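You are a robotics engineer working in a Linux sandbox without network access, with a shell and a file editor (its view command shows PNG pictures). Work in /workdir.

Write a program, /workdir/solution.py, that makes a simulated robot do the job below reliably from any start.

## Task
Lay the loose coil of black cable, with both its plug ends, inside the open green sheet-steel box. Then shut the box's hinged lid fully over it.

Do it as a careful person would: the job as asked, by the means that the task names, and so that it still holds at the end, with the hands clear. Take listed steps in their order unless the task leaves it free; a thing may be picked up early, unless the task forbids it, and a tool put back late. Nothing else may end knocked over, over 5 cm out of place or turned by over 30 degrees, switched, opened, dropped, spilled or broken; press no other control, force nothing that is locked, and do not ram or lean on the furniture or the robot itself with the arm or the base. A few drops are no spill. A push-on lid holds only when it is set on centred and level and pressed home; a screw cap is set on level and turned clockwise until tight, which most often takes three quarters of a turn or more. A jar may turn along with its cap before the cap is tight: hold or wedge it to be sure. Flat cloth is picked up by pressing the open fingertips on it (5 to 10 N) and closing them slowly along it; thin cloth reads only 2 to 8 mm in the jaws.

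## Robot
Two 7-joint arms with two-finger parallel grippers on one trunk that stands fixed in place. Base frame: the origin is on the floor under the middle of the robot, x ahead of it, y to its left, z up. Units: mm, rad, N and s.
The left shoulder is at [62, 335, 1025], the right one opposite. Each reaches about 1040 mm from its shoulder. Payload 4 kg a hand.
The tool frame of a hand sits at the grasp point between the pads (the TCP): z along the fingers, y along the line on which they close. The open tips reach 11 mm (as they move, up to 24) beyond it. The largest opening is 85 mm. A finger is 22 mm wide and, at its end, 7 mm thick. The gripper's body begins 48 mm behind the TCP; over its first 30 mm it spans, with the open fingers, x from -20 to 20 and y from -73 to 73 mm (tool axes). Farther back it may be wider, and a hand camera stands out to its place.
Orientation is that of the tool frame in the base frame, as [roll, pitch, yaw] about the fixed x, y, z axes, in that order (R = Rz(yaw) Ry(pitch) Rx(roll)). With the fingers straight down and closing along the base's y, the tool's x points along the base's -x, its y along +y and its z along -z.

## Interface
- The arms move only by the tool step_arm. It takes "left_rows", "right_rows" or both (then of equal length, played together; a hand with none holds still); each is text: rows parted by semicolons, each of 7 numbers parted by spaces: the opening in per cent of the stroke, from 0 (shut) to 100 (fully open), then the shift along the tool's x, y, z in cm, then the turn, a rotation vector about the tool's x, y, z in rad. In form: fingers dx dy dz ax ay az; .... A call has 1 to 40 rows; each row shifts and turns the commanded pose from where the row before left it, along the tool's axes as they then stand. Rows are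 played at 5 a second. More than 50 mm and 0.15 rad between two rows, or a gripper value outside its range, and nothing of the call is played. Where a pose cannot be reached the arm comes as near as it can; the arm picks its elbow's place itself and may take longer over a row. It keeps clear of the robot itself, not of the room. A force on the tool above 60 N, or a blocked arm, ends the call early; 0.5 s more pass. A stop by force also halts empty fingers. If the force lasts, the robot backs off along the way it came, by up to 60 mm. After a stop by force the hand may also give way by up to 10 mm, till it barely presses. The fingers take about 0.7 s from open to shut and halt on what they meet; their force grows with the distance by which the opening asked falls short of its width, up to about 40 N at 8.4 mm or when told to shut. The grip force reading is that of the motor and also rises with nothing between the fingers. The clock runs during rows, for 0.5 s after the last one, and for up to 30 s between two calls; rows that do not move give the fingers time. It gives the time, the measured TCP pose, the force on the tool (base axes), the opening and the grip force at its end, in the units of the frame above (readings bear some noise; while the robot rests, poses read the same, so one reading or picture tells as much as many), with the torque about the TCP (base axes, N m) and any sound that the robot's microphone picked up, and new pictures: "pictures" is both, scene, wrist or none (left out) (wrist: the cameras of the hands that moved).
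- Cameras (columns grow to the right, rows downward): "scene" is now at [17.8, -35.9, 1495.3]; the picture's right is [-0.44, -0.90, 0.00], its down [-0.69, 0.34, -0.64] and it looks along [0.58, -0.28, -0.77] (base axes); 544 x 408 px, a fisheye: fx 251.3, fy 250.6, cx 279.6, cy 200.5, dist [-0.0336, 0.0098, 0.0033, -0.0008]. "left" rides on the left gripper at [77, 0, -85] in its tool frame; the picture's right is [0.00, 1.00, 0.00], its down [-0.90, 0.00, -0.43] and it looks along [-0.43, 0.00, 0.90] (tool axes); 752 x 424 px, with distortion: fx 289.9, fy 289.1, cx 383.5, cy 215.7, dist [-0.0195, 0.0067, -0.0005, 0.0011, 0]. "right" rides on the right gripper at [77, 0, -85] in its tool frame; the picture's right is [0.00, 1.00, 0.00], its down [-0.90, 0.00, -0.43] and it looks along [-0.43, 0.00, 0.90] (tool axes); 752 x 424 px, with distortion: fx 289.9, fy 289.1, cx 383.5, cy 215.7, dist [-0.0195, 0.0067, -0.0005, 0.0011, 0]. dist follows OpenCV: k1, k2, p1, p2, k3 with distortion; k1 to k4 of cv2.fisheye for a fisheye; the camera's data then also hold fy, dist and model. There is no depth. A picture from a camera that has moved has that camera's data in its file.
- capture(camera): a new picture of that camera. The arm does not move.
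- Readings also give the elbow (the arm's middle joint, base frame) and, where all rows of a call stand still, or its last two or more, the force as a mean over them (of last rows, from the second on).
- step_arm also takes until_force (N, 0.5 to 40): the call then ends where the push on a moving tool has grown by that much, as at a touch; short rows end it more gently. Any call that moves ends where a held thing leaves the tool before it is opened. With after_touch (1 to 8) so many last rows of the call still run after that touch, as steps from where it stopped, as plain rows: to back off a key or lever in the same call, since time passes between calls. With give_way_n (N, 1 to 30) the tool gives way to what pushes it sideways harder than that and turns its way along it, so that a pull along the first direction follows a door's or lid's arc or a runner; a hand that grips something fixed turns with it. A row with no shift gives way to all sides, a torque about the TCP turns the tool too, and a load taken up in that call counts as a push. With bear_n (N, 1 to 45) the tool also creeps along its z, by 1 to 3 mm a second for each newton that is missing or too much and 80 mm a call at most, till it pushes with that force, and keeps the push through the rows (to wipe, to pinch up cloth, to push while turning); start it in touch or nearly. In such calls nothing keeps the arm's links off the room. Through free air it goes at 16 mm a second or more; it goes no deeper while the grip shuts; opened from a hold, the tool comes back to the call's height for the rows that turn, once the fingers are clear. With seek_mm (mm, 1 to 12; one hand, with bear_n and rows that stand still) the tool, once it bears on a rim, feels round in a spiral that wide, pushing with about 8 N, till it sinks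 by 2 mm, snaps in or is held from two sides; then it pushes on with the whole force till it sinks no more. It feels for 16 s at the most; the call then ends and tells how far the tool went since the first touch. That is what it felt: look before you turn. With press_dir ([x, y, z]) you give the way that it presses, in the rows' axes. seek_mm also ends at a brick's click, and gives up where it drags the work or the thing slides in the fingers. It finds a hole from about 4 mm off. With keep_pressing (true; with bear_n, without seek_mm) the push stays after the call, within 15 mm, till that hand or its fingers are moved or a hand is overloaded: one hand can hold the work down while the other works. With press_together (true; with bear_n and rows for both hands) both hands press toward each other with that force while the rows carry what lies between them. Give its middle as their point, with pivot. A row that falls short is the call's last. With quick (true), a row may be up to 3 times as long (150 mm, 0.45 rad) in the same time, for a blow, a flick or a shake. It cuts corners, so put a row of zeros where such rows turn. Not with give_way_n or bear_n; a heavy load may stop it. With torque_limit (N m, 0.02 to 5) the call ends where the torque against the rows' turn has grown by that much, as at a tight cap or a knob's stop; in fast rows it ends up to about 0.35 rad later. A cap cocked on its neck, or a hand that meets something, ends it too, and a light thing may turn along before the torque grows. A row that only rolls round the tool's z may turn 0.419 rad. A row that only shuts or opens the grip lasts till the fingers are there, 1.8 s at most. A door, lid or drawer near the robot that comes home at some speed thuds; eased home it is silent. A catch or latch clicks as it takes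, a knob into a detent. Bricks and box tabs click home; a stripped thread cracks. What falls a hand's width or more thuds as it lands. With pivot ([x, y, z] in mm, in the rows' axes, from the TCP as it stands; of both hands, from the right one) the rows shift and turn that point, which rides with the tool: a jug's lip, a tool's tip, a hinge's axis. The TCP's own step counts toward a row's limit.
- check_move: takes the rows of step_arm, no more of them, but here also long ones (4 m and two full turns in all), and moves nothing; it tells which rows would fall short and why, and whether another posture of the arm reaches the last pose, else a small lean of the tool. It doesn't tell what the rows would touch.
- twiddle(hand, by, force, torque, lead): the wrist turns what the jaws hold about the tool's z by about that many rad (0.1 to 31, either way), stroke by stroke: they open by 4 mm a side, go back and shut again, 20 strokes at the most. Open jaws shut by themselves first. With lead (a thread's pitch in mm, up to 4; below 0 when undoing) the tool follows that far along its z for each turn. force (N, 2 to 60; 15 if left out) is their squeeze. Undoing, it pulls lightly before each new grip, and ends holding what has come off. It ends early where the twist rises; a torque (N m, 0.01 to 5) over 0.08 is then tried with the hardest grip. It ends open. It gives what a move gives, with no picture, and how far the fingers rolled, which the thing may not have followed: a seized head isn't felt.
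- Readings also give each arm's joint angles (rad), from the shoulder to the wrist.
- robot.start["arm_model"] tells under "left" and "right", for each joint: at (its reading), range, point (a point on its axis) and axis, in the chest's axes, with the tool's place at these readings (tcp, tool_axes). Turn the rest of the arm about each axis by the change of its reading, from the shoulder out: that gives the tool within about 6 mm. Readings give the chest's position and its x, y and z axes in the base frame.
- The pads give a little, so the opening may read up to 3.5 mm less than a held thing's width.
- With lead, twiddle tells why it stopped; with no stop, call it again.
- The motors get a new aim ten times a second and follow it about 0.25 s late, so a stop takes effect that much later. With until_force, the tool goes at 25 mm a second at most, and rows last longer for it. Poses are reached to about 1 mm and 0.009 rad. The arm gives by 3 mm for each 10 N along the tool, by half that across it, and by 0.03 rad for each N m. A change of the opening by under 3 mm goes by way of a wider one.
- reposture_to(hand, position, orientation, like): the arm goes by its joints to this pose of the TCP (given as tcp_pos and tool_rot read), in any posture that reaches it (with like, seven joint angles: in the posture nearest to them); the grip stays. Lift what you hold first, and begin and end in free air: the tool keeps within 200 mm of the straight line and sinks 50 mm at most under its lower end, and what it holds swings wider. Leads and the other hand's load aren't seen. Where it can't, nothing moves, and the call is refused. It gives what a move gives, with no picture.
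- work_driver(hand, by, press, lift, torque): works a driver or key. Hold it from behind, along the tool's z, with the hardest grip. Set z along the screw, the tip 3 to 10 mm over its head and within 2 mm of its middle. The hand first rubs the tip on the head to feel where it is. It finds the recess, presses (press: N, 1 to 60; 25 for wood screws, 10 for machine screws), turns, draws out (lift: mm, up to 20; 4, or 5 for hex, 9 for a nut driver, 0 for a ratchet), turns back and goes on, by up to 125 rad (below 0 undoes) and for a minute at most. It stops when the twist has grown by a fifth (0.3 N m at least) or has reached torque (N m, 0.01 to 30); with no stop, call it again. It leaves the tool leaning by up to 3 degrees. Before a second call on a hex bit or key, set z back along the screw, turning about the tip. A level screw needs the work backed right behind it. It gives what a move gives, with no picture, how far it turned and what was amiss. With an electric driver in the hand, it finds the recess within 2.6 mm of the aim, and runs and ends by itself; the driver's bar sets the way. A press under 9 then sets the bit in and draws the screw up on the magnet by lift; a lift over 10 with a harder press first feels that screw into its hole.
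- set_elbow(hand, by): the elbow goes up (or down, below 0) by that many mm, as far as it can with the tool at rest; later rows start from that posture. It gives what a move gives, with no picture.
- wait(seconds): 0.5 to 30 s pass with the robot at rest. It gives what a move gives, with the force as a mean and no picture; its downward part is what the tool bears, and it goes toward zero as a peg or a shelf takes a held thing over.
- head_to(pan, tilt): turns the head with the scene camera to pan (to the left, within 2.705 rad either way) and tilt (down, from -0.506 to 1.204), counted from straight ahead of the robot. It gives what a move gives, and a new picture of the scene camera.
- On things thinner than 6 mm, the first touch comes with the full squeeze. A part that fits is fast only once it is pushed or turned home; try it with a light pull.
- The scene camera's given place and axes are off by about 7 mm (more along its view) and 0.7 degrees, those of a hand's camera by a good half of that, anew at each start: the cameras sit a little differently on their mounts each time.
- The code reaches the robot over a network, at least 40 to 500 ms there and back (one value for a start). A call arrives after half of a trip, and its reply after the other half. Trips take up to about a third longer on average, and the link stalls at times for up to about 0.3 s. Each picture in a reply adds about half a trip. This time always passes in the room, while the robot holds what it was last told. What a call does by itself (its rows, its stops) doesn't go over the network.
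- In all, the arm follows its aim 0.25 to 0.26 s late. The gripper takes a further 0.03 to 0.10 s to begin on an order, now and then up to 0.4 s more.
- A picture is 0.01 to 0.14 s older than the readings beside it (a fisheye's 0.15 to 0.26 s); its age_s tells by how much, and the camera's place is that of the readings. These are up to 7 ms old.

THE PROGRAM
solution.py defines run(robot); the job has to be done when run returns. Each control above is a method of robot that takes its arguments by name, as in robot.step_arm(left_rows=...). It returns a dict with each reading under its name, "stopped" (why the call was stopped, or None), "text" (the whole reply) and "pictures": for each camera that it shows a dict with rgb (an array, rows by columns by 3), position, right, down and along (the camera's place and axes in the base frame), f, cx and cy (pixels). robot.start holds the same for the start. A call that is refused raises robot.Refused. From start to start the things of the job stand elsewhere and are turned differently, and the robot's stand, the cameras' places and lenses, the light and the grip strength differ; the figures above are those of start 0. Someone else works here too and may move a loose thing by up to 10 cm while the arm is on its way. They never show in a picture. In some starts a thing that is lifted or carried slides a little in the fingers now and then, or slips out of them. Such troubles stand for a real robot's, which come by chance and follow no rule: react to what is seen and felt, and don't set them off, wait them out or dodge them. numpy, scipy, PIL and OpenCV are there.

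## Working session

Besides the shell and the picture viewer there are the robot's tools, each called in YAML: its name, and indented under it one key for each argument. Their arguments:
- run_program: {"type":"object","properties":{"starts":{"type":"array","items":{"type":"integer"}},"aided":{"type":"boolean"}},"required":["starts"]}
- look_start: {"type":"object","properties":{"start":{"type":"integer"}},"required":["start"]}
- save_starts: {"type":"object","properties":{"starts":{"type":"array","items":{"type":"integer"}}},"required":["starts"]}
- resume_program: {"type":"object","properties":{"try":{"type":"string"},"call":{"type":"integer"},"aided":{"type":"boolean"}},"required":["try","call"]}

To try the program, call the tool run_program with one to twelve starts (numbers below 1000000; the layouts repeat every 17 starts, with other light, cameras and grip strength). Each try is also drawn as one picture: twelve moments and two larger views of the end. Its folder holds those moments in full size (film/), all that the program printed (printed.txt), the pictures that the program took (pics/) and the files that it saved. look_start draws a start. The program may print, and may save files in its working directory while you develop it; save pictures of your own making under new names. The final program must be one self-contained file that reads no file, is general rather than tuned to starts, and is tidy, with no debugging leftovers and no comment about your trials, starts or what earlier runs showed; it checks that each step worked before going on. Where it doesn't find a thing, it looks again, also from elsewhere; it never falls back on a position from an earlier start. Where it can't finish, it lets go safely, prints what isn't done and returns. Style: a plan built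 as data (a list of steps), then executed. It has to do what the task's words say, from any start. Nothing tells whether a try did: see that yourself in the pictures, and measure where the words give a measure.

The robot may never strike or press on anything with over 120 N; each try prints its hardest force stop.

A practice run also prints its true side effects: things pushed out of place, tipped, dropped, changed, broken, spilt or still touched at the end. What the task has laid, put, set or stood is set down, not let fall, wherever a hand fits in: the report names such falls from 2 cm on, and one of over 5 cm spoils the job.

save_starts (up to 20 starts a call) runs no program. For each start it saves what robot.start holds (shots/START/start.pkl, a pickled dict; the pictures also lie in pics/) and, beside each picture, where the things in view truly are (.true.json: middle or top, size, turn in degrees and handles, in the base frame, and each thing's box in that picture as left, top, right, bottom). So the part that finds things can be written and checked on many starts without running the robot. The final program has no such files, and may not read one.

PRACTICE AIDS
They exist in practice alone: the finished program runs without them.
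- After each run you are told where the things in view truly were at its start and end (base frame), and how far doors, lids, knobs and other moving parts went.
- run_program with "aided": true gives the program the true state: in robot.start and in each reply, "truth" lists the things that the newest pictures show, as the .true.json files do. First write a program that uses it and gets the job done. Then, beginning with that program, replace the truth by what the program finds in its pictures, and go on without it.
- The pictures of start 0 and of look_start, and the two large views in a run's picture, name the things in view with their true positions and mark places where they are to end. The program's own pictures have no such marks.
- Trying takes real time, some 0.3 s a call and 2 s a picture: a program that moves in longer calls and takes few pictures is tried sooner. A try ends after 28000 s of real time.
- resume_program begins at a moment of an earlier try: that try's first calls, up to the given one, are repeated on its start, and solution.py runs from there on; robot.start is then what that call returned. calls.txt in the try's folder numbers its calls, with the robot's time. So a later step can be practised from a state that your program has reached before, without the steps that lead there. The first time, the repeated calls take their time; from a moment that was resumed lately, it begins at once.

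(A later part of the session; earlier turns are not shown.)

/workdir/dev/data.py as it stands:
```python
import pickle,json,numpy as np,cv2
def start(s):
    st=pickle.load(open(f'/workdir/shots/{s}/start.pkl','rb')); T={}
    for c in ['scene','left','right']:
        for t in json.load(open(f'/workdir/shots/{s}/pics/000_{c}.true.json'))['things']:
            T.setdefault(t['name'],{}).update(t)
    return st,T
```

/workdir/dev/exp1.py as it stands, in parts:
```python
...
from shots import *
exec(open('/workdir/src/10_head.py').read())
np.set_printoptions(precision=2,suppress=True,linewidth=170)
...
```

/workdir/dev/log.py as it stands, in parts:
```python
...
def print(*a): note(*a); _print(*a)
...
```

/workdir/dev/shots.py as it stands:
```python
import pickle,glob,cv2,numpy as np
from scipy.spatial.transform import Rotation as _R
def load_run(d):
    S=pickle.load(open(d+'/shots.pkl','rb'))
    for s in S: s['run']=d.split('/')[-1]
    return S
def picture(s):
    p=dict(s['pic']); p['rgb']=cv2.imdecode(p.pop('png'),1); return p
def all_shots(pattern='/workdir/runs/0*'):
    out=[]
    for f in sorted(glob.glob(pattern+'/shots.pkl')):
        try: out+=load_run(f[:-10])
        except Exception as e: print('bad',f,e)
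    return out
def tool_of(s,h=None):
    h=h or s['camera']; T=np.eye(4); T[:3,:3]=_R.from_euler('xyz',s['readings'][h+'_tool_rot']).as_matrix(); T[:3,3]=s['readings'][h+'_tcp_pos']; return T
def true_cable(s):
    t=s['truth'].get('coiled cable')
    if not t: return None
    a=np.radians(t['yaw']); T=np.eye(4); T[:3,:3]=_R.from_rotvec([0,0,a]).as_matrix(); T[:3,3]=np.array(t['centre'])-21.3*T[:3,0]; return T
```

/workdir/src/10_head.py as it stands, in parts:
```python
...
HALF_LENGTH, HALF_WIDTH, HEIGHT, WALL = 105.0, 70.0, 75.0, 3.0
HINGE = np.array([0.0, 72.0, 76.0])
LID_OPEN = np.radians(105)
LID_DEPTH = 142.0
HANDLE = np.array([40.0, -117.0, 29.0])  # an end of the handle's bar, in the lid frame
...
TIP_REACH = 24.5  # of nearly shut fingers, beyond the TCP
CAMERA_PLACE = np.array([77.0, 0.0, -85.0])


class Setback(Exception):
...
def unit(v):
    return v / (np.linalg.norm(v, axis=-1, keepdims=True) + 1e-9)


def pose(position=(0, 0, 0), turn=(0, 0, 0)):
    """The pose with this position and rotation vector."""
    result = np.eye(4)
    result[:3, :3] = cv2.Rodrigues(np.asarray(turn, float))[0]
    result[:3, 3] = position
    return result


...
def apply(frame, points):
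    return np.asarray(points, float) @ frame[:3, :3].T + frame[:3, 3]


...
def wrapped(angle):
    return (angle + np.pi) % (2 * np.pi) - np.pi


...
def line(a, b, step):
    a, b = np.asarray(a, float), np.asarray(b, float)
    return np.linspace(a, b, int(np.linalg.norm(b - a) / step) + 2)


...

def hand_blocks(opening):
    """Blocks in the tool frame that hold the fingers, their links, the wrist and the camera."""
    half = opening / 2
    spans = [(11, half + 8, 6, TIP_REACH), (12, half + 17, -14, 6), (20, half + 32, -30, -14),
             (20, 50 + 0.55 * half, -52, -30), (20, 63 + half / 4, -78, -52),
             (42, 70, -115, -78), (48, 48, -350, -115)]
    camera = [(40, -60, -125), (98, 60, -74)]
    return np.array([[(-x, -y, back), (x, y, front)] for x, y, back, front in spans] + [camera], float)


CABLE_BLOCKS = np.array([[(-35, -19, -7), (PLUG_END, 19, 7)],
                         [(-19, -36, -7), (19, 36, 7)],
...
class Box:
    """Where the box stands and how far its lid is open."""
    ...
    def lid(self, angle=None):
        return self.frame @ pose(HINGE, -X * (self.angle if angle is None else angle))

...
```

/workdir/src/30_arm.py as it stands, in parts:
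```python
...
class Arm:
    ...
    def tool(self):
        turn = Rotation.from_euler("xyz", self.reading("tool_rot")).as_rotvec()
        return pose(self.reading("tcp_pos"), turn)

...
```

View /tmp/m.png

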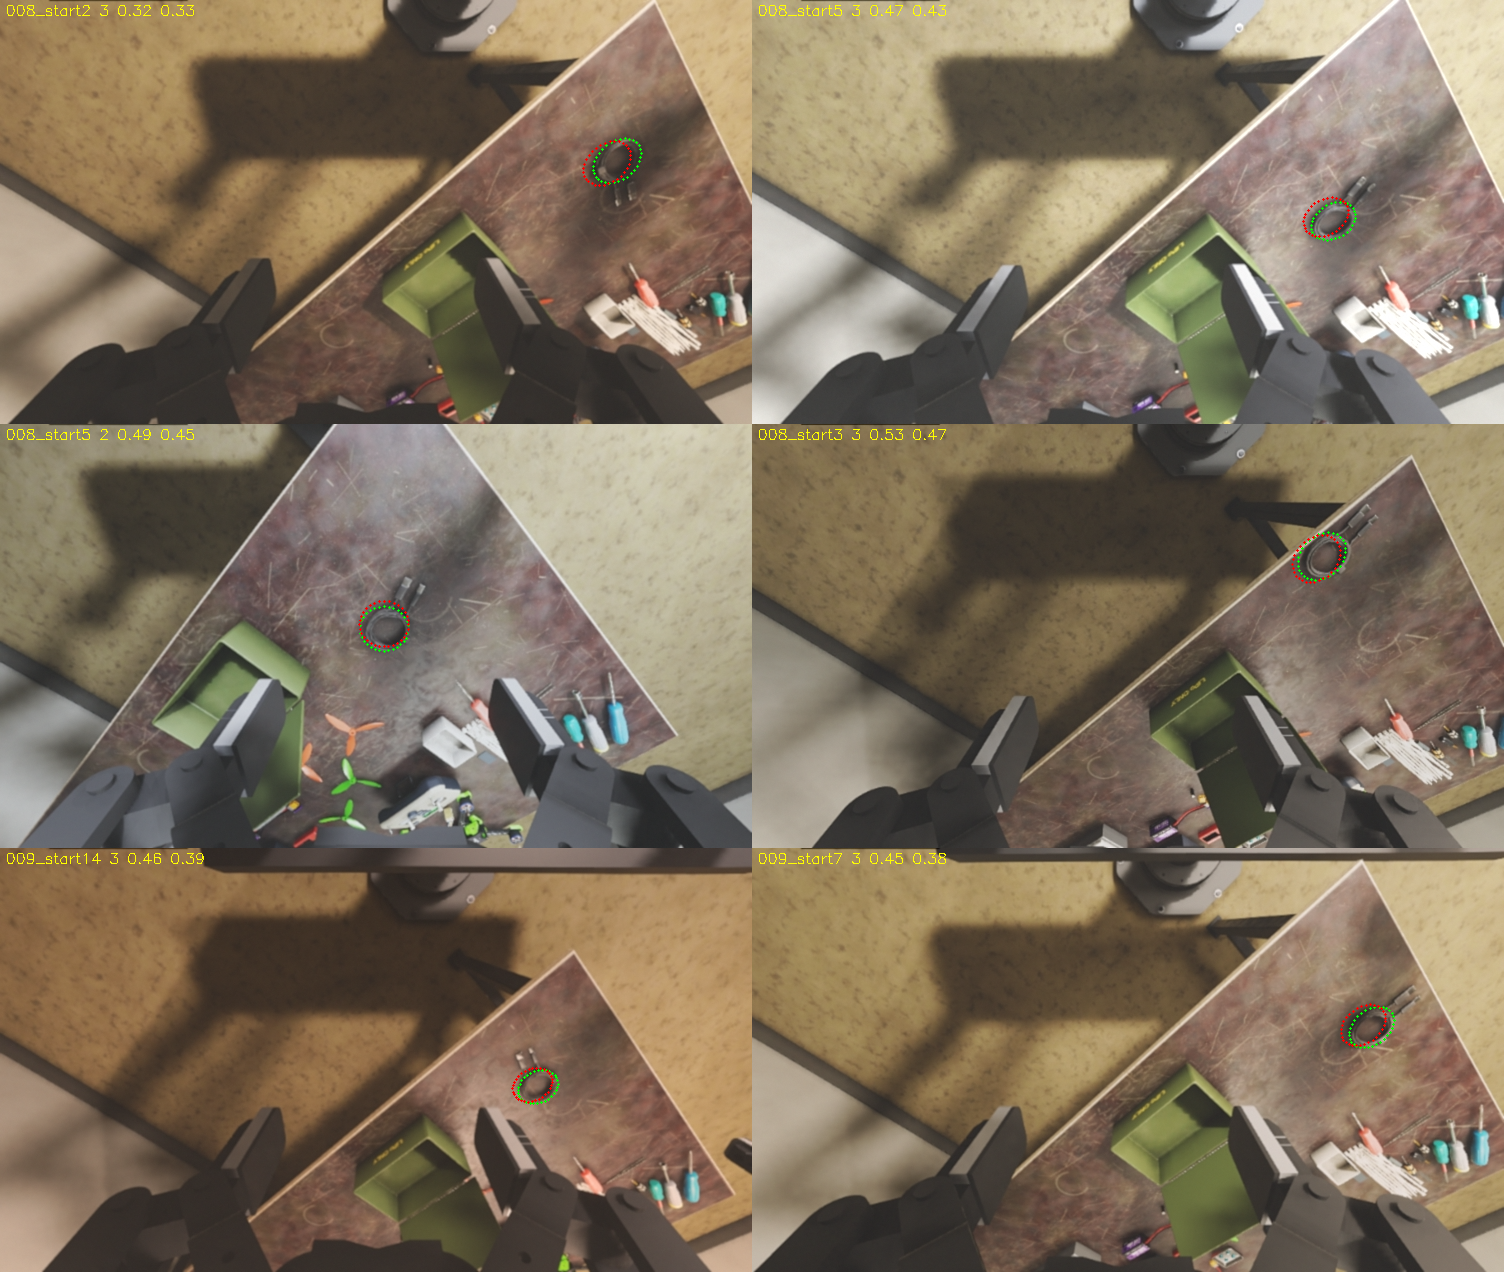

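```bash
cd /workdir; python3 - <<'E'
s=open('src/10_head.py').read()
a=s.index('def hand_blocks'); b=s.index('CABLE_BLOCKS =')
s=s[:a]+'''def tip_reach(opening):
    """How far the fingertips reach beyond the TCP; they swing forward as they shut."""
    return 24.5 - (opening - 10) ** 2 / 417


def finger_blocks(opening):
    """Blocks in the tool frame that hold the two fingers with their links."""
    half, tip = opening / 2, tip_reach(opening)
    spans = [(11, half, half + 7, tip - 38, tip), (10, half, half + 13, tip - 38, tip - 7),
             (19, half, half + 16, tip - 58, tip - 38), (14, half, half + 32, tip - 58, tip - 44),
             (20, half / 2, half + 16, -60, tip - 58), (14, half, 50 + 0.55 * half, -52, tip - 58),
             (20, 0, 63 + half / 4, -78, -52)]
    return np.sort([[(-x, side * inner, back), (x, side * outer, front)]
                    for x, inner, outer, back, front in spans for side in (-1, 1)], axis=1)


def hand_blocks(opening):
    """The fingers' blocks, and those of the gripper's body, the wrist and the camera."""
    return np.vstack([finger_blocks(opening), [[(-42, -70, -115), (42, 70, -78)],
                                               [(-48, -48, -350), (48, 48, -115)],
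                                               [(40, -60, -125), (98, 60, -74)]]])


'''+s[b:]
open('src/10_head.py','w').write(s)
E
cat > src/20_see.py <<'E'
# ---------------------------------------------------------------- seeing
# A wire is the model of a thing's edges: an array of points along them, paired with
# points 1 mm farther along. A pose is found by making its wire lie on a picture's edges.

def wire(segments, step):
    parts = [(line(a, b, step), unit(np.subtract(b, a, dtype=float))) for a, b in segments]
    return np.concatenate([(points, points + along) for points, along in parts], axis=1)


def hoop(radius, height, count):
    angles = np.linspace(0, 2 * np.pi, count, endpoint=False) + np.array([[0], [1 / radius]])
    return np.stack([radius * np.cos(angles), radius * np.sin(angles), height + 0 * angles], -1)


def loop(corners):
    return list(zip(corners, np.roll(corners, 1, axis=0)))


def rectangle(x, y, z):
    return np.array([(-x, -y, z), (x, -y, z), (x, y, z), (-x, y, z)], float)


def pad_wire(opening):
    half, tip = opening / 2, tip_reach(opening)
    edges = np.array([[(-11, half, tip), (11, half, tip)],
                      [(11, half, tip), (11, half + 7, tip)],
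                      [(11, half + 1, tip - 37), (11, half + 7, tip - 37)],
                      [(-11, half, tip), (-11, half, tip - 37)],
                      [(11, half + 1, tip), (11, half + 1, tip - 37)],
                      [(11, half + 7, tip), (11, half + 7, tip - 37)]])
    across = np.vstack([edges[:3], edges[:3] * (1, -1, 1)])
    along = np.vstack([edges[3:], edges[3:] * (1, -1, 1)])
    return np.hstack([wire(across, 1), wire(along, 3)])


def many_poses(positions, turns):
    result = np.tile(np.eye(4), (len(positions), 1, 1))
    result[:, :3, :3] = Rotation.from_rotvec(turns).as_matrix()
    result[:, :3, 3] = positions
    return result


def placed(frames, model):
    """The model's points in each of the frames."""
    points = model.reshape(-1, 3) @ frames[:, :3, :3].swapaxes(1, 2) + frames[:, None, :3, 3]
    return points.reshape(len(frames), *model.shape)


def best_fit(score, start, spread, rounds=12, count=160):
    """The values near start that score best, and their score: sample, and narrow in on the best."""
    random = np.random.default_rng(0)
    middle, scatter = np.array(start, float), np.diag(spread)
    for _ in range(rounds):
        samples = middle + random.normal(size=(count, len(scatter))) @ scatter
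        best = samples[np.argsort(score(samples))[-count // 8:]]
        middle, scatter = best.mean(0), (best - middle) / np.sqrt(len(best))
    return middle, score(middle[None])[0]


class View:
    """A picture with its camera's data, its edges and its green parts."""

    def __init__(self, picture):
        self.lens = picture
        self.place = np.array(picture["position"], float)
        self.axes = np.array([picture[key] for key in ("right", "down", "along")], float)
        rgb = picture["rgb"].astype(np.float32)
        self.unhidden = np.ones(rgb.shape[:2], np.float32)

        red, green, blue = cv2.split(np.log(cv2.GaussianBlur(rgb, (0, 0), 1.0) + 8))
        lit = rgb.sum(2) > 30
        tints = [tint - np.median(tint[lit]) for tint in (green - 0.8 * red - 0.2 * blue, green - blue)]
        self.greenness = np.clip((np.minimum(tints[0], tints[1] + 0.08) - 0.05) / 0.03, -1, 1)

        # Each pixel's edge direction, its angle doubled so that the edge's sign drops out.
        layers = np.dstack([np.log(cv2.GaussianBlur(rgb, (0, 0), 0.5) + 10).mean(2), tints[0]])
        gx, gy = cv2.Scharr(layers, cv2.CV_32F, 1, 0), cv2.Scharr(layers, cv2.CV_32F, 0, 1)
        energy = (gx ** 2 + gy ** 2).sum(2)
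        self.edges = np.dstack([(gy ** 2 - gx ** 2).sum(2), -2 * (gx * gy).sum(2)])
        self.edges /= (energy + 4 * np.median(energy[lit]) + 1e-6)[..., None]

    def project(self, points):
        """The pixel (column, row) of each point."""
        local = (np.asarray(points) - self.place).astype(np.float32) @ self.axes.T.astype(np.float32)
        x, y, z = np.moveaxis(local, -1, 0)
        k = [float(value) for value in self.lens["dist"]]
        if self.lens["model"] == "fisheye":
            off_axis = np.hypot(x, y) + 1e-6
            angle = np.arctan2(off_axis, z)
            scale = angle * np.polyval(k[3::-1] + [1], angle ** 2) / off_axis
            a, b = x * scale, y * scale
        else:
            depth = np.maximum(z, 0.4 * np.hypot(x, y) + 1)
            x, y = x / depth, y / depth
            r2 = x * x + y * y
            scale = 1 + r2 * (k[0] + r2 * (k[1] + r2 * k[4])) + 2 * (k[2] * y + k[3] * x)
            a, b = x * scale + k[3] * r2, y * scale + k[2] * r2
        return np.stack([self.lens["cx"] + self.lens["f"] * a,
                         self.lens["cy"] + self.lens["fy"] * b], -1).astype(np.float32)

    @staticmethod
    def sample(image, pixels):
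        """The image's values at a table of pixels; 0 outside it."""
        return np.concatenate([cv2.remap(image, pixels[first:first + 30000], None, cv2.INTER_LINEAR)
                               for first in range(0, len(pixels), 30000)])

    def hide(self, frame, blocks):
        """Leave out of account what these blocks hide."""
        for block in blocks:
            corners = apply(frame, list(product(*block.T)))
            cv2.fillConvexPoly(self.unhidden, cv2.convexHull(self.project(corners).astype(np.int32)), 0)
        self.unhidden = cv2.erode(self.unhidden, np.ones((5, 5)))
        self.edges *= self.unhidden[..., None]
        self.greenness *= self.unhidden

    def support(self, wires, blur=1.2, curved=False):
        """For each wire's points, from -1 to 1: how well the picture's edges run along it there.

        For a curved wire, what a straight edge would give as well is not counted.
        """
        pixels = self.project(wires)
        across, down = np.moveaxis(unit(pixels[:, 1] - pixels[:, 0]), -1, 0)
        wanted = np.stack([across ** 2 - down ** 2, 2 * across * down], -1)
        if curved:
            wanted -= wanted.mean(1, keepdims=True)
        return (self.sample(cv2.GaussianBlur(self.edges, (0, 0), blur), pixels[:, 0]) * wanted).sum(-1)


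class HandCamera:
    """Finds how far a hand's camera sits off its given place, from where it sees the finger pads."""

    SHIFTS = np.array(list(product(np.arange(-10, 10.1, 1.0), repeat=3)))

    def __init__(self):
        self.votes = np.zeros(len(self.SHIFTS))
        self.shift = np.zeros(3)

    def view(self, picture, tool, opening):
        view = View(picture)
        if opening > 25:
            wires = apply(tool, pad_wire(opening) - self.SHIFTS[:, None, None])
            self.votes += view.support(wires, 1.0).mean(1)
            weights = np.exp(100 * (self.votes - self.votes.max()) / max(1, 2 * self.votes.max()))
            self.shift = weights @ self.SHIFTS / weights.sum()
        view.place += tool[:3, :3] @ self.shift
        view.hide(tool, finger_blocks(opening))
        return view
E
cat > dev/see.py <<'E'
import sys,time; sys.path.insert(0,'/workdir/dev')
from shots import *
import glob
exec(''.join(open(f).read() for f in sorted(glob.glob('/workdir/src/[12]*.py'))))
np.set_printoptions(precision=1,suppress=True,linewidth=190)
def draw(im,v,pts,c,k=1):
    for x,y in v.project(np.asarray(pts).reshape(-1,3)):
        if abs(x)<5000 and abs(y)<5000: cv2.circle(im,(int(((x+.5)*k-.5)*16),int(((y+.5)*k-.5)*16)),10,c,-1,cv2.LINE_AA,4)
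def true_box(s):
    t=s['truth'].get('steel battery box'); l=s['truth'].get('battery box lid')
    if not t: return None
    return Box(*(t.get('centre') or t['top'])[:2],780,np.radians(t['yaw']),np.radians(l['now']) if l else LID_OPEN)
def views_of(S):
    cams={'left':HandCamera(),'right':HandCamera()}
    for s in S:
        if s['camera']=='scene': yield s,View(picture(s)),None
        else:
            c=cams[s['camera']]; yield s,c.view(picture(s),tool_of(s),s['readings'][s['camera']+'_width']),c
E
cat > /tmp/e.py <<'E'
import sys; sys.path.insert(0,'/workdir/dev')
from see import *
for d in sorted(glob.glob('/workdir/runs/00[89]*')):
    t0=time.time(); H={'left':[],'right':[]}
    for s,v,c in views_of(load_run(d)[:14]):
        if c and s['readings'][s['camera']+'_width']>25: H[s['camera']].append((c.shift.copy(),c.votes.max()))
    R=H['right']; print(d[-10:],*[r[0] for r in R[:3]],R[-1][0],'%.2f'%(R[-1][1]/len(R)),'L',*[r[0] for r in H['left'][:2]],'%.1fs'%(time.time()-t0))
E
python3 /tmp/e.py
```

```text
008_start2 [-1.  4. -2.] [-1.   4.  -1.6] [-1.   4.7 -2. ] [-0.9  4.8 -1.8] 0.44 L [-5.  2.  1.] 7.2s
008_start3 [ 5.9 -1.  -1.9] [ 6.  -1.  -2.2] [ 5.9 -0.9 -2.7] [ 6.  -1.  -2.4] 0.36 L [ 1.1 -4.  -4.8] [ 1.5 -3.  -4.6] 7.0s
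008_start4 [ 2.5 -0.   1.7] [2.8 0.  1.5] [2.8 0.  1.9] [2.8 0.  1.9] 0.43 L [-1.  -5.  -3.1] [-0.9 -5.  -3.5] 7.6s
008_start5 [ 2.   6.  -3.2] [ 2.   5.  -2.4] [ 2.   5.  -2.4] [ 1.9  5.  -2.4] 0.46 L [-8. -1. -3.] [-7.2 -1.  -2.8] 7.0s
09_start10 [ 3.5  0.  -1.5] [ 3.2 -0.  -2. ] [ 3.4  0.  -1.8] [ 3.   1.  -0.3] 0.36 L [ 3.  -1.  -5.2] 7.0s
09_start11 [-4.2 -3.   0.6] [-4.2 -3.   0.6] [-4.  -4.   0.7] [-3.9 -4.   1.6] 0.38 L [-7.   4.   8.1] [-6.2  3.2  8.1] 8.0s
09_start12 [ 4.  -0.  -1.3] [ 3.3  0.  -2. ] [ 4.1 -0.4 -1.9] [ 4.9 -1.  -2.1] 0.39 L [ 3.  -1.  -4.9] [ 3.  -1.  -5.4] 7.9s
09_start13 [ 1.1 -2.  -0.3] [ 1.2 -2.  -0.9] [ 1.2 -1.9 -0.7] [ 2.2 -1.2 -0.3] 0.34 L [-4.7 -0.1  9.9] 7.4s
09_start14 [ 1.9  1.  -7.3] [ 2.   1.  -7.3] [ 2.   1.9 -7.3] [ 1.9  2.  -7.2] 0.51 L [ 2.   2.  -1.9] 7.0s
09_start15 [-2.4 -5.  -5.2] [-2.5 -5.  -5.3] [-2.9 -6.  -4.7] [-2.9 -6.  -4.4] 0.48 L [-1.   0.2 -3.5] 6.8s
09_start16 [-1.   0.   7.9] [-0.6  0.2  7.9] [-1.3  0.   7.9] [-2.2 -0.   8.2] 0.37 L [ 3.   2.  -1.1] 6.0s
09_start17 [ 3.   1.  -6.8] [ 3.  -0.  -6.8] [ 3.4 -0.2 -6.5] [ 4.3 -1.  -6.4] 0.41 L [-3.  -5.   4.1] [-2.2 -4.1  5.6] 6.1s
009_start6 [-3.9  1.9  4.6] [-4.   2.   3.9] [-4.   2.   4.2] [-4.   2.   4.1] 0.44 L [ 8.  -3.4 -8.9] [ 8.  -3.  -9.2] 6.7s
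009_start7 [-2.8  2.9 -0.1] [-2.2  3.  -0.5] [-2.3  3.  -0.4] [-3.9  4.   0.5] 0.43 L [ 1.  -2.  -1.8] [ 0.9 -2.  -2.4] 5.9s
009_start8 [-1.   1.   0.2] [-1.   1.   0.4] [-1.   1.   0.7] [-1.   1.   1.2] 0.39 L [ 4.   3.  -6.8] 5.7s
009_start9 [ 1.9 -1.   3. ] [ 1.2 -1.   2.9] [ 2.  -2.   2.9] [ 1.9 -2.   2.9] 0.36 L [0.9 4.  0.6] [1.3 4.2 0.8] 6.2s
```

```bash
cd /workdir; python3 - <<'E'
s=open('src/20_see.py').read()
s=s.replace("""    SHIFTS = np.array(list(product(np.arange(-10, 10.1, 1.0), repeat=3)))
""","""    SHIFTS = np.array([a * X + b * Y + c * CAMERA_VIEW
                       for a, b, c in product(range(-13, 14), range(-12, 13), range(-16, 17, 2))])
""")
open('src/20_see.py','w').write(s)
s=open('src/10_head.py').read()
s=s.replace("CAMERA_PLACE = np.array([77.0, 0.0, -85.0])\n","CAMERA_PLACE = np.array([77.0, 0.0, -85.0])\nCAMERA_VIEW = np.array([-0.43, 0.0, 0.90])\n")
open('src/10_head.py','w').write(s)
E
cat > src/21_box.py <<'E'


# ---------------------------------------------------------------- finding the box

BODY_CORNERS = np.vstack([rectangle(HALF_LENGTH, HALF_WIDTH, z) for z in (0, HEIGHT)])
LID_CORNERS = rectangle(HALF_LENGTH, LID_DEPTH / 2, 0) - LID_DEPTH / 2 * Y
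BODY_WIRE = wire(loop(rectangle(HALF_LENGTH - WALL / 2, HALF_WIDTH - WALL / 2, HEIGHT))
                 + loop(BODY_CORNERS[:4]) + list(zip(BODY_CORNERS[:4], BODY_CORNERS[4:])), 7)
LID_WIRE = np.hstack([wire(loop(LID_CORNERS + 3 * Z)[1:3] + loop(LID_CORNERS + 3 * Z)[:1], 7),
                      wire([(HANDLE * (-0.8, 1, 1) + side * Y, HANDLE * (0.8, 1, 1) + side * Y) for side in (-3.5, 3.5)], 3)])


def box_frames(values):
    """The frames of body and lid for rows of x, y, z, yaw and lid angle."""
    body = many_poses(values[:, :3], values[:, 3:4] * Z)
    return body, body @ many_poses(np.tile(HINGE, (len(values), 1)), -values[:, 4:5] * X)
E
cat > /tmp/e.py <<'E'
import sys; sys.path.insert(0,'/workdir/dev')
from see import *
ims=[]
for s,v,c in views_of(load_run('/workdir/runs/009_start12')):
    if s['n'] in (8,7,29,36,45) and c:
        b=true_box(s); b=Box(692.9,-84.9,*b.values[2:]) if s['n']<40 else b
        im=cv2.resize((255*(picture(s)['rgb']/255)**0.7).astype(np.uint8)[:,:,::-1],None,fx=2,fy=2,interpolation=cv2.INTER_CUBIC)
        im[cv2.resize(v.unhidden,None,fx=2,fy=2)<.5]//=2
        draw(im,v,apply(b.frame,BODY_WIRE[0]),(0,0,255),2); draw(im,v,apply(b.lid(),LID_WIRE[0]),(255,0,255),2)
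        ims.append(im[:,(0 if s['n']==36 else 350):][:,:900]); print(s['n'],s['step'])
while len(ims)<4: ims.append(ims[0]*0)
cv2.imwrite('/tmp/m.png',np.vstack([np.hstack(ims[i:i+2]) for i in (0,2)]))
E
python3 /tmp/e.py
```

```text
7 find_box
29 check_cable
36 take_handle
45 check_lid
```

View /tmp/m.png

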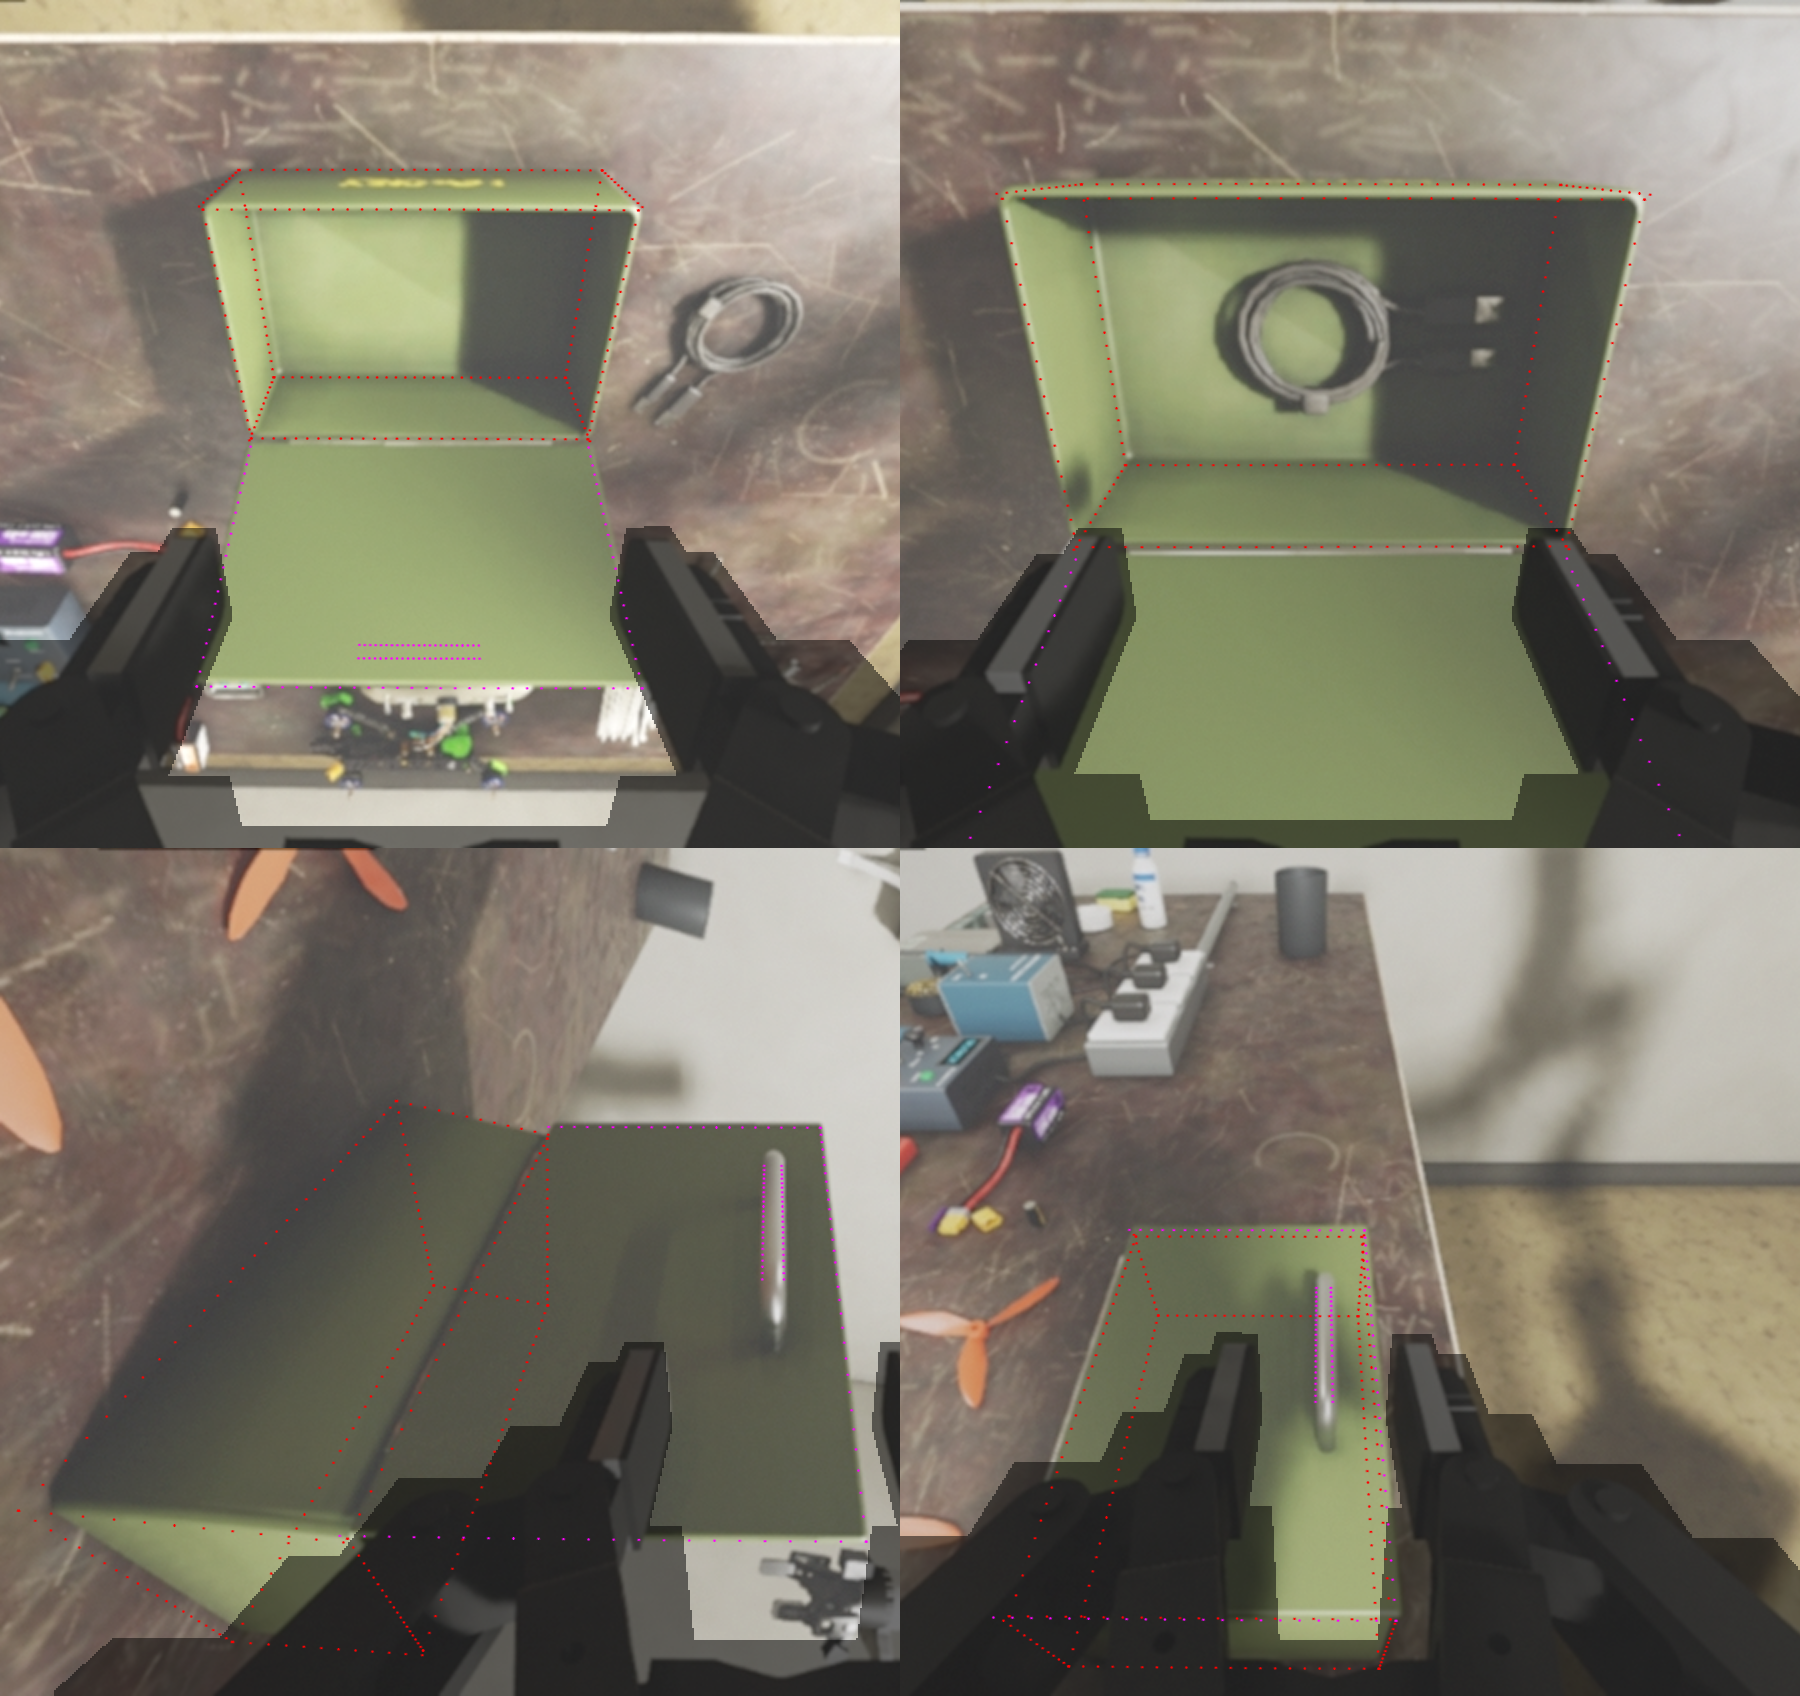

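```bash
cd /workdir; cat > src/21_box.py <<'E'


# ---------------------------------------------------------------- finding the box

BODY_CORNERS = np.vstack([rectangle(HALF_LENGTH, HALF_WIDTH, z) for z in (0, HEIGHT)])
LID_CORNERS = rectangle(HALF_LENGTH, LID_DEPTH / 2, 2) - LID_DEPTH / 2 * Y
RIM, FOOT = (rectangle(HALF_LENGTH - WALL / 2, HALF_WIDTH - WALL / 2, z) for z in (HEIGHT, 1))
BODY_WIRE = wire(loop(RIM) + loop(FOOT) + list(zip(FOOT, RIM)), 8)
LID_WIRE = np.hstack([wire(loop(LID_CORNERS)[:3], 8),
                      wire([(HANDLE * (-0.8, 1, 1) + side * Y, HANDLE * (0.8, 1, 1) + side * Y)
                            for side in (-3.5, 3.5)], 3)])


def box_frames(values):
    """The frames of body and lid for rows of x, y, z, yaw and the lid's angle."""
    body = many_poses(values[:, :3], values[:, 3:4] * Z)
    return body, body @ many_poses(np.tile(HINGE, (len(values), 1)), -values[:, 4:5] * X)


def outline_sums(view, values, image):
    """For each row of box values, the sum of the image within the box's outline."""
    image = cv2.resize(image, None, fx=0.5, fy=0.5, interpolation=cv2.INTER_AREA)
    body, lid = box_frames(values)
    sums = []
    for shapes in zip(view.project(placed(body, BODY_CORNERS)), view.project(placed(lid, LID_CORNERS))):
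        inside = np.zeros_like(image)
        for corners in shapes:
            cv2.fillConvexPoly(inside, cv2.convexHull((corners * 4).astype(np.int32)), 1, shift=3)
        sums.append(np.vdot(inside, image))
    return np.array(sums)


def fit_outline(views, start, spread):
    """The box values whose outline takes in the most green and the least of anything else."""
    weights = [(np.linalg.norm(view.place - start[:3]) / view.lens["f"]) ** 2 for view in views]
    return best_fit(lambda values: sum(weight * outline_sums(view, values, view.greenness)
                                       for weight, view in zip(weights, views)), start, spread, count=96)


def green_share(view, box):
    """The share of the box's outline that is green, or 0 if too little of it is in the picture."""
    green, seen = (outline_sums(view, box.values[None], image)[0] for image in (view.greenness, view.unhidden))
    return (1 + green / seen) / 2 if seen > 150 else 0.0


def locate_box(views):
    """The open box, roughly, wherever it stands within reach; None if it isn't seen."""
    spots = np.array(list(product(range(200, 1101, 20), range(-800, 801, 20), range(600, 1001, 40))), float)
    green = 0
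    for view in views:
        sigma = 50 * view.lens["f"] / np.linalg.norm(view.place - spots.mean(0))
        blurred = cv2.GaussianBlur(np.maximum(view.greenness, 0), (0, 0), sigma)
        green = green + view.sample(blurred, view.project(spots[:, None] + HEIGHT * Z))[:, 0]
    fits = [fit_outline(views, np.r_[spots[np.argmax(green)], yaw, LID_OPEN], (40, 40, 40, 0.4, 0))
            for yaw in np.arange(6) * np.pi / 3]
    box = Box(*max(fits, key=lambda fit: fit[1])[0])
    return box if max(green_share(view, box) for view in views) > 0.6 else None


def fit_box(box, view, shift=0, rise=0, swing=0):
    """The box as a close view shows it, or None. It may have moved, risen and swung its lid by about so much."""
    def score(values):
        body, lid = box_frames(values)
        return view.support(np.concatenate([placed(body, BODY_WIRE), placed(lid, LID_WIRE)], 2), blur).mean(1)

    spread = np.array([shift, shift, rise, shift / 200, swing])
    fine = np.minimum(spread, (4, 4, 4, 0.03, 0.05))
    fits = []
    for values in (box.values, fit_outline([view], box.values, spread)[0]):
        for blur, share in ((3.0, 1), (1.2, 0.4)):
            values, fit = best_fit(score, values, fine * share, rounds=8)
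        fits.append((fit, values))
    fit, values = max(fits, key=lambda entry: entry[0])
    found = Box(*values)
    found.fit = fit
    return found
E
cat > /tmp/e.py <<'E'
import sys; sys.path.insert(0,'/workdir/dev')
from see import *
import data
for n in range(int(sys.argv[1]),57,2):
    st,T=data.start(n); t0=time.time(); V=[View(st['pictures']['scene'])]
    for h in('left','right'):
        V.append(HandCamera().view(st['pictures'][h],tool_of(dict(readings=st),h),st[h+'_width']))
    b=locate_box(V); t=T['steel battery box']; tv=np.r_[(t.get('centre') or t['top'])[:2],780]
    if b is None: print(n,None); continue
    print(n,b.values[:3]-tv,'%.1f'%np.degrees(wrapped(b.values[3]+np.pi/4)),['%.2f'%green_share(v,b) for v in V],'%.1fs'%(time.time()-t0),flush=True)
E
export OMP_NUM_THREADS=1 OPENBLAS_NUM_THREADS=1; python3 /tmp/e.py 0 > /tmp/o0 & python3 /tmp/e.py 1 > /tmp/o1; wait; sort -n /tmp/o0 /tmp/o1 | tr -d "'" | paste - - | column -t -s$'\t'
```

```text
bash: column: command not found
```

```bash
cd /workdir; ls; ls src dev; wc -l src/*; cat /tmp/o0 /tmp/o1 | sort -n
```

```text
dev
mk_aided.sh
pics
runs
shots
solution.py
src
start0
truth.py
dev:
aid.py
base.py
cam.py
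data.py
drop.py
exp1.py
explore1.py
explore2.py
explore3.py
explore4.py
kin.py
log.py
mont.py
see.py
shots.py

src:
10_head.py
20_see.py
21_box.py
30_arm.py
40_plan.py
50_job.py
  205 src/10_head.py
  148 src/20_see.py
   76 src/21_box.py
  153 src/30_arm.py
  166 src/40_plan.py
  248 src/50_job.py
  996 total
0 [ 5.7  2.7 -5.5] 1.1 ['0.89', '0.94', '0.96'] 4.6s
1 [ 1.  -3.   3.8] -1.1 ['0.81', '0.92', '0.91'] 4.5s
2 [13.5 -0.8 -5.8] 3.3 ['0.92', '0.91', '0.95'] 4.3s
3 [ 16.7   5.9 -11.1] 1.1 ['0.73', '0.81', '0.93'] 4.3s
4 [-1.5  3.3 -4. ] 0.7 ['0.92', '0.93', '0.88'] 4.3s
5 [1.4 1.4 6.3] 1.1 ['0.94', '0.95', '0.97'] 4.5s
6 [  3.6  -3.9 -10.3] 0.9 ['0.95', '0.96', '0.94'] 4.5s
7 [ 5.  -0.6 -0.5] 1.2 ['0.93', '0.94', '0.95'] 4.4s
8 [ 1.7  0.1 -9.6] 2.7 ['0.75', '0.97', '0.97'] 4.3s
9 [-2.6  5.   3.6] 2.5 ['0.89', '0.89', '0.94'] 4.2s
10 [1.4 1.5 2.5] 3.4 ['0.72', '0.90', '0.91'] 3.6s
11 [ 6.7  0.1 -3.9] 2.6 ['0.73', '0.89', '0.93'] 4.2s
12 [ 0.8 -0.1  1.5] -1.3 ['0.80', '0.91', '0.95'] 4.9s
13 [-9.8  1.4 20. ] -4.6 ['0.75', '0.87', '0.92'] 4.5s
14 [ 9.1 -2.7 -2.6] 3.2 ['0.90', '0.93', '0.91'] 4.4s
15 [ 3.2 -3.4  1.5] 1.2 ['0.93', '0.99', '0.95'] 4.4s
16 [-2.5 -2.2 -1.5] 0.9 ['0.79', '0.94', '0.92'] 4.9s
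17 [ 8.1  4.  -6.6] 3.6 ['0.73', '0.95', '0.94'] 4.7s
18 [ 1.   3.6 11.2] 1.6 ['0.91', '0.94', '0.95'] 4.8s
19 [ 3.1  2.6 -7.2] 1.2 ['0.82', '0.93', '0.94'] 4.6s
20 [0.9 3.  4. ] 2.2 ['0.83', '0.90', '0.95'] 4.6s
21 [12.1 -4.7 -8.2] 4.4 ['0.73', '0.93', '0.87'] 4.9s
22 [12.5 -3.2 -7.2] 3.4 ['0.71', '0.94', '0.93'] 4.9s
23 [4.5 0.2 0.7] 4.3 ['0.89', '0.94', '0.94'] 4.6s
24 [ 3.7  6.3 -7.5] -0.0 ['0.74', '0.88', '0.89'] 4.9s
25 [ 2.1  0.  -2.3] 0.6 ['0.94', '0.96', '0.97'] 4.9s
26 [3.5 1.7 0.6] 6.7 ['0.86', '0.84', '0.91'] 4.8s
27 [19.   0.3 -9.9] 2.4 ['0.65', '0.85', '0.89'] 4.9s
28 [ 5.2 -5.8 -8.3] 0.9 ['0.94', '0.91', '0.92'] 4.6s
29 [ 2.1 -1.3  1. ] 2.8 ['0.87', '0.95', '0.93'] 4.7s
30 [  7.4  -9.9 -12.6] 2.4 ['0.79', '0.91', '0.86'] 4.7s
31 [3.6 2.9 1.8] 3.4 ['0.61', '0.76', '0.87'] 4.4s
32 [-1.1  1.4  3.5] 1.8 ['0.91', '0.89', '0.94'] 4.8s
33 [ 4.1 -0.9 -6. ] 1.7 ['0.83', '0.91', '0.92'] 4.7s
34 [11.5 -1.2 13.8] 4.0 ['0.88', '0.91', '0.91'] 4.6s
35 [-1.1  3.8  4.9] 4.6 ['0.93', '0.94', '0.97'] 4.6s
36 [ 3.5 -3.7 -3.5] -0.2 ['0.88', '0.96', '0.95'] 4.8s
37 [ 6.7 -1.4 -1.1] 0.5 ['0.71', '0.86', '0.88'] 4.8s
38 [ 1.8 -3.1 -5. ] 0.9 ['0.66', '0.89', '0.87'] 4.5s
39 [ 3.2  1.4 -3.1] 2.0 ['0.90', '0.97', '0.96'] 4.5s
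40 [ 7.3 -5.5  0.7] 3.7 ['0.87', '0.85', '0.90'] 4.3s
41 [3.1 2.2 2.8] 3.3 ['0.89', '0.93', '0.93'] 4.8s
42 [ 3.  -0.9 -6.2] 0.8 ['0.91', '0.96', '0.95'] 4.8s
43 [ 3.7 -2.1 -0.9] 1.5 ['0.85', '0.96', '0.93'] 4.4s
44 [18.8 -4.1 -6.9] 3.2 ['0.77', '0.80', '0.86'] 4.3s
45 [ 9.1 -3.3 -9. ] 2.6 ['0.65', '0.90', '0.91'] 4.2s
46 [-2.7  1.9 15.6] 0.6 ['0.77', '0.98', '0.94'] 4.6s
47 [ 5.6 -1.8  5.8] 1.5 ['0.75', '0.88', '0.92'] 4.5s
48 [1.7 0.1 5.3] 1.1 ['0.88', '0.89', '0.94'] 4.5s
49 [3.9 2.1 2.5] 2.7 ['0.81', '0.95', '0.96'] 4.8s
50 [ 2.3 -1.3  2.3] 2.0 ['0.76', '0.89', '0.91'] 4.5s
51 [ 51.7 -14.6 -35.7] 8.1 ['0.75', '0.68', '0.84'] 4.6s
52 [ 3.2 -3.2 -3.5] 0.6 ['0.87', '0.95', '0.91'] 4.9s
53 [-2.3  1.  -3.9] 1.1 ['0.81', '0.92', '0.92'] 4.4s
54 [2.4 0.9 1.2] -0.1 ['0.91', '0.88', '0.93'] 4.6s
55 [ 0.2 -1.5 -7. ] -0.7 ['0.89', '0.95', '0.92'] 4.3s
56 [-0.8  1.9  7.9] 0.5 ['0.91', '0.96', '0.97'] 4.1s
```

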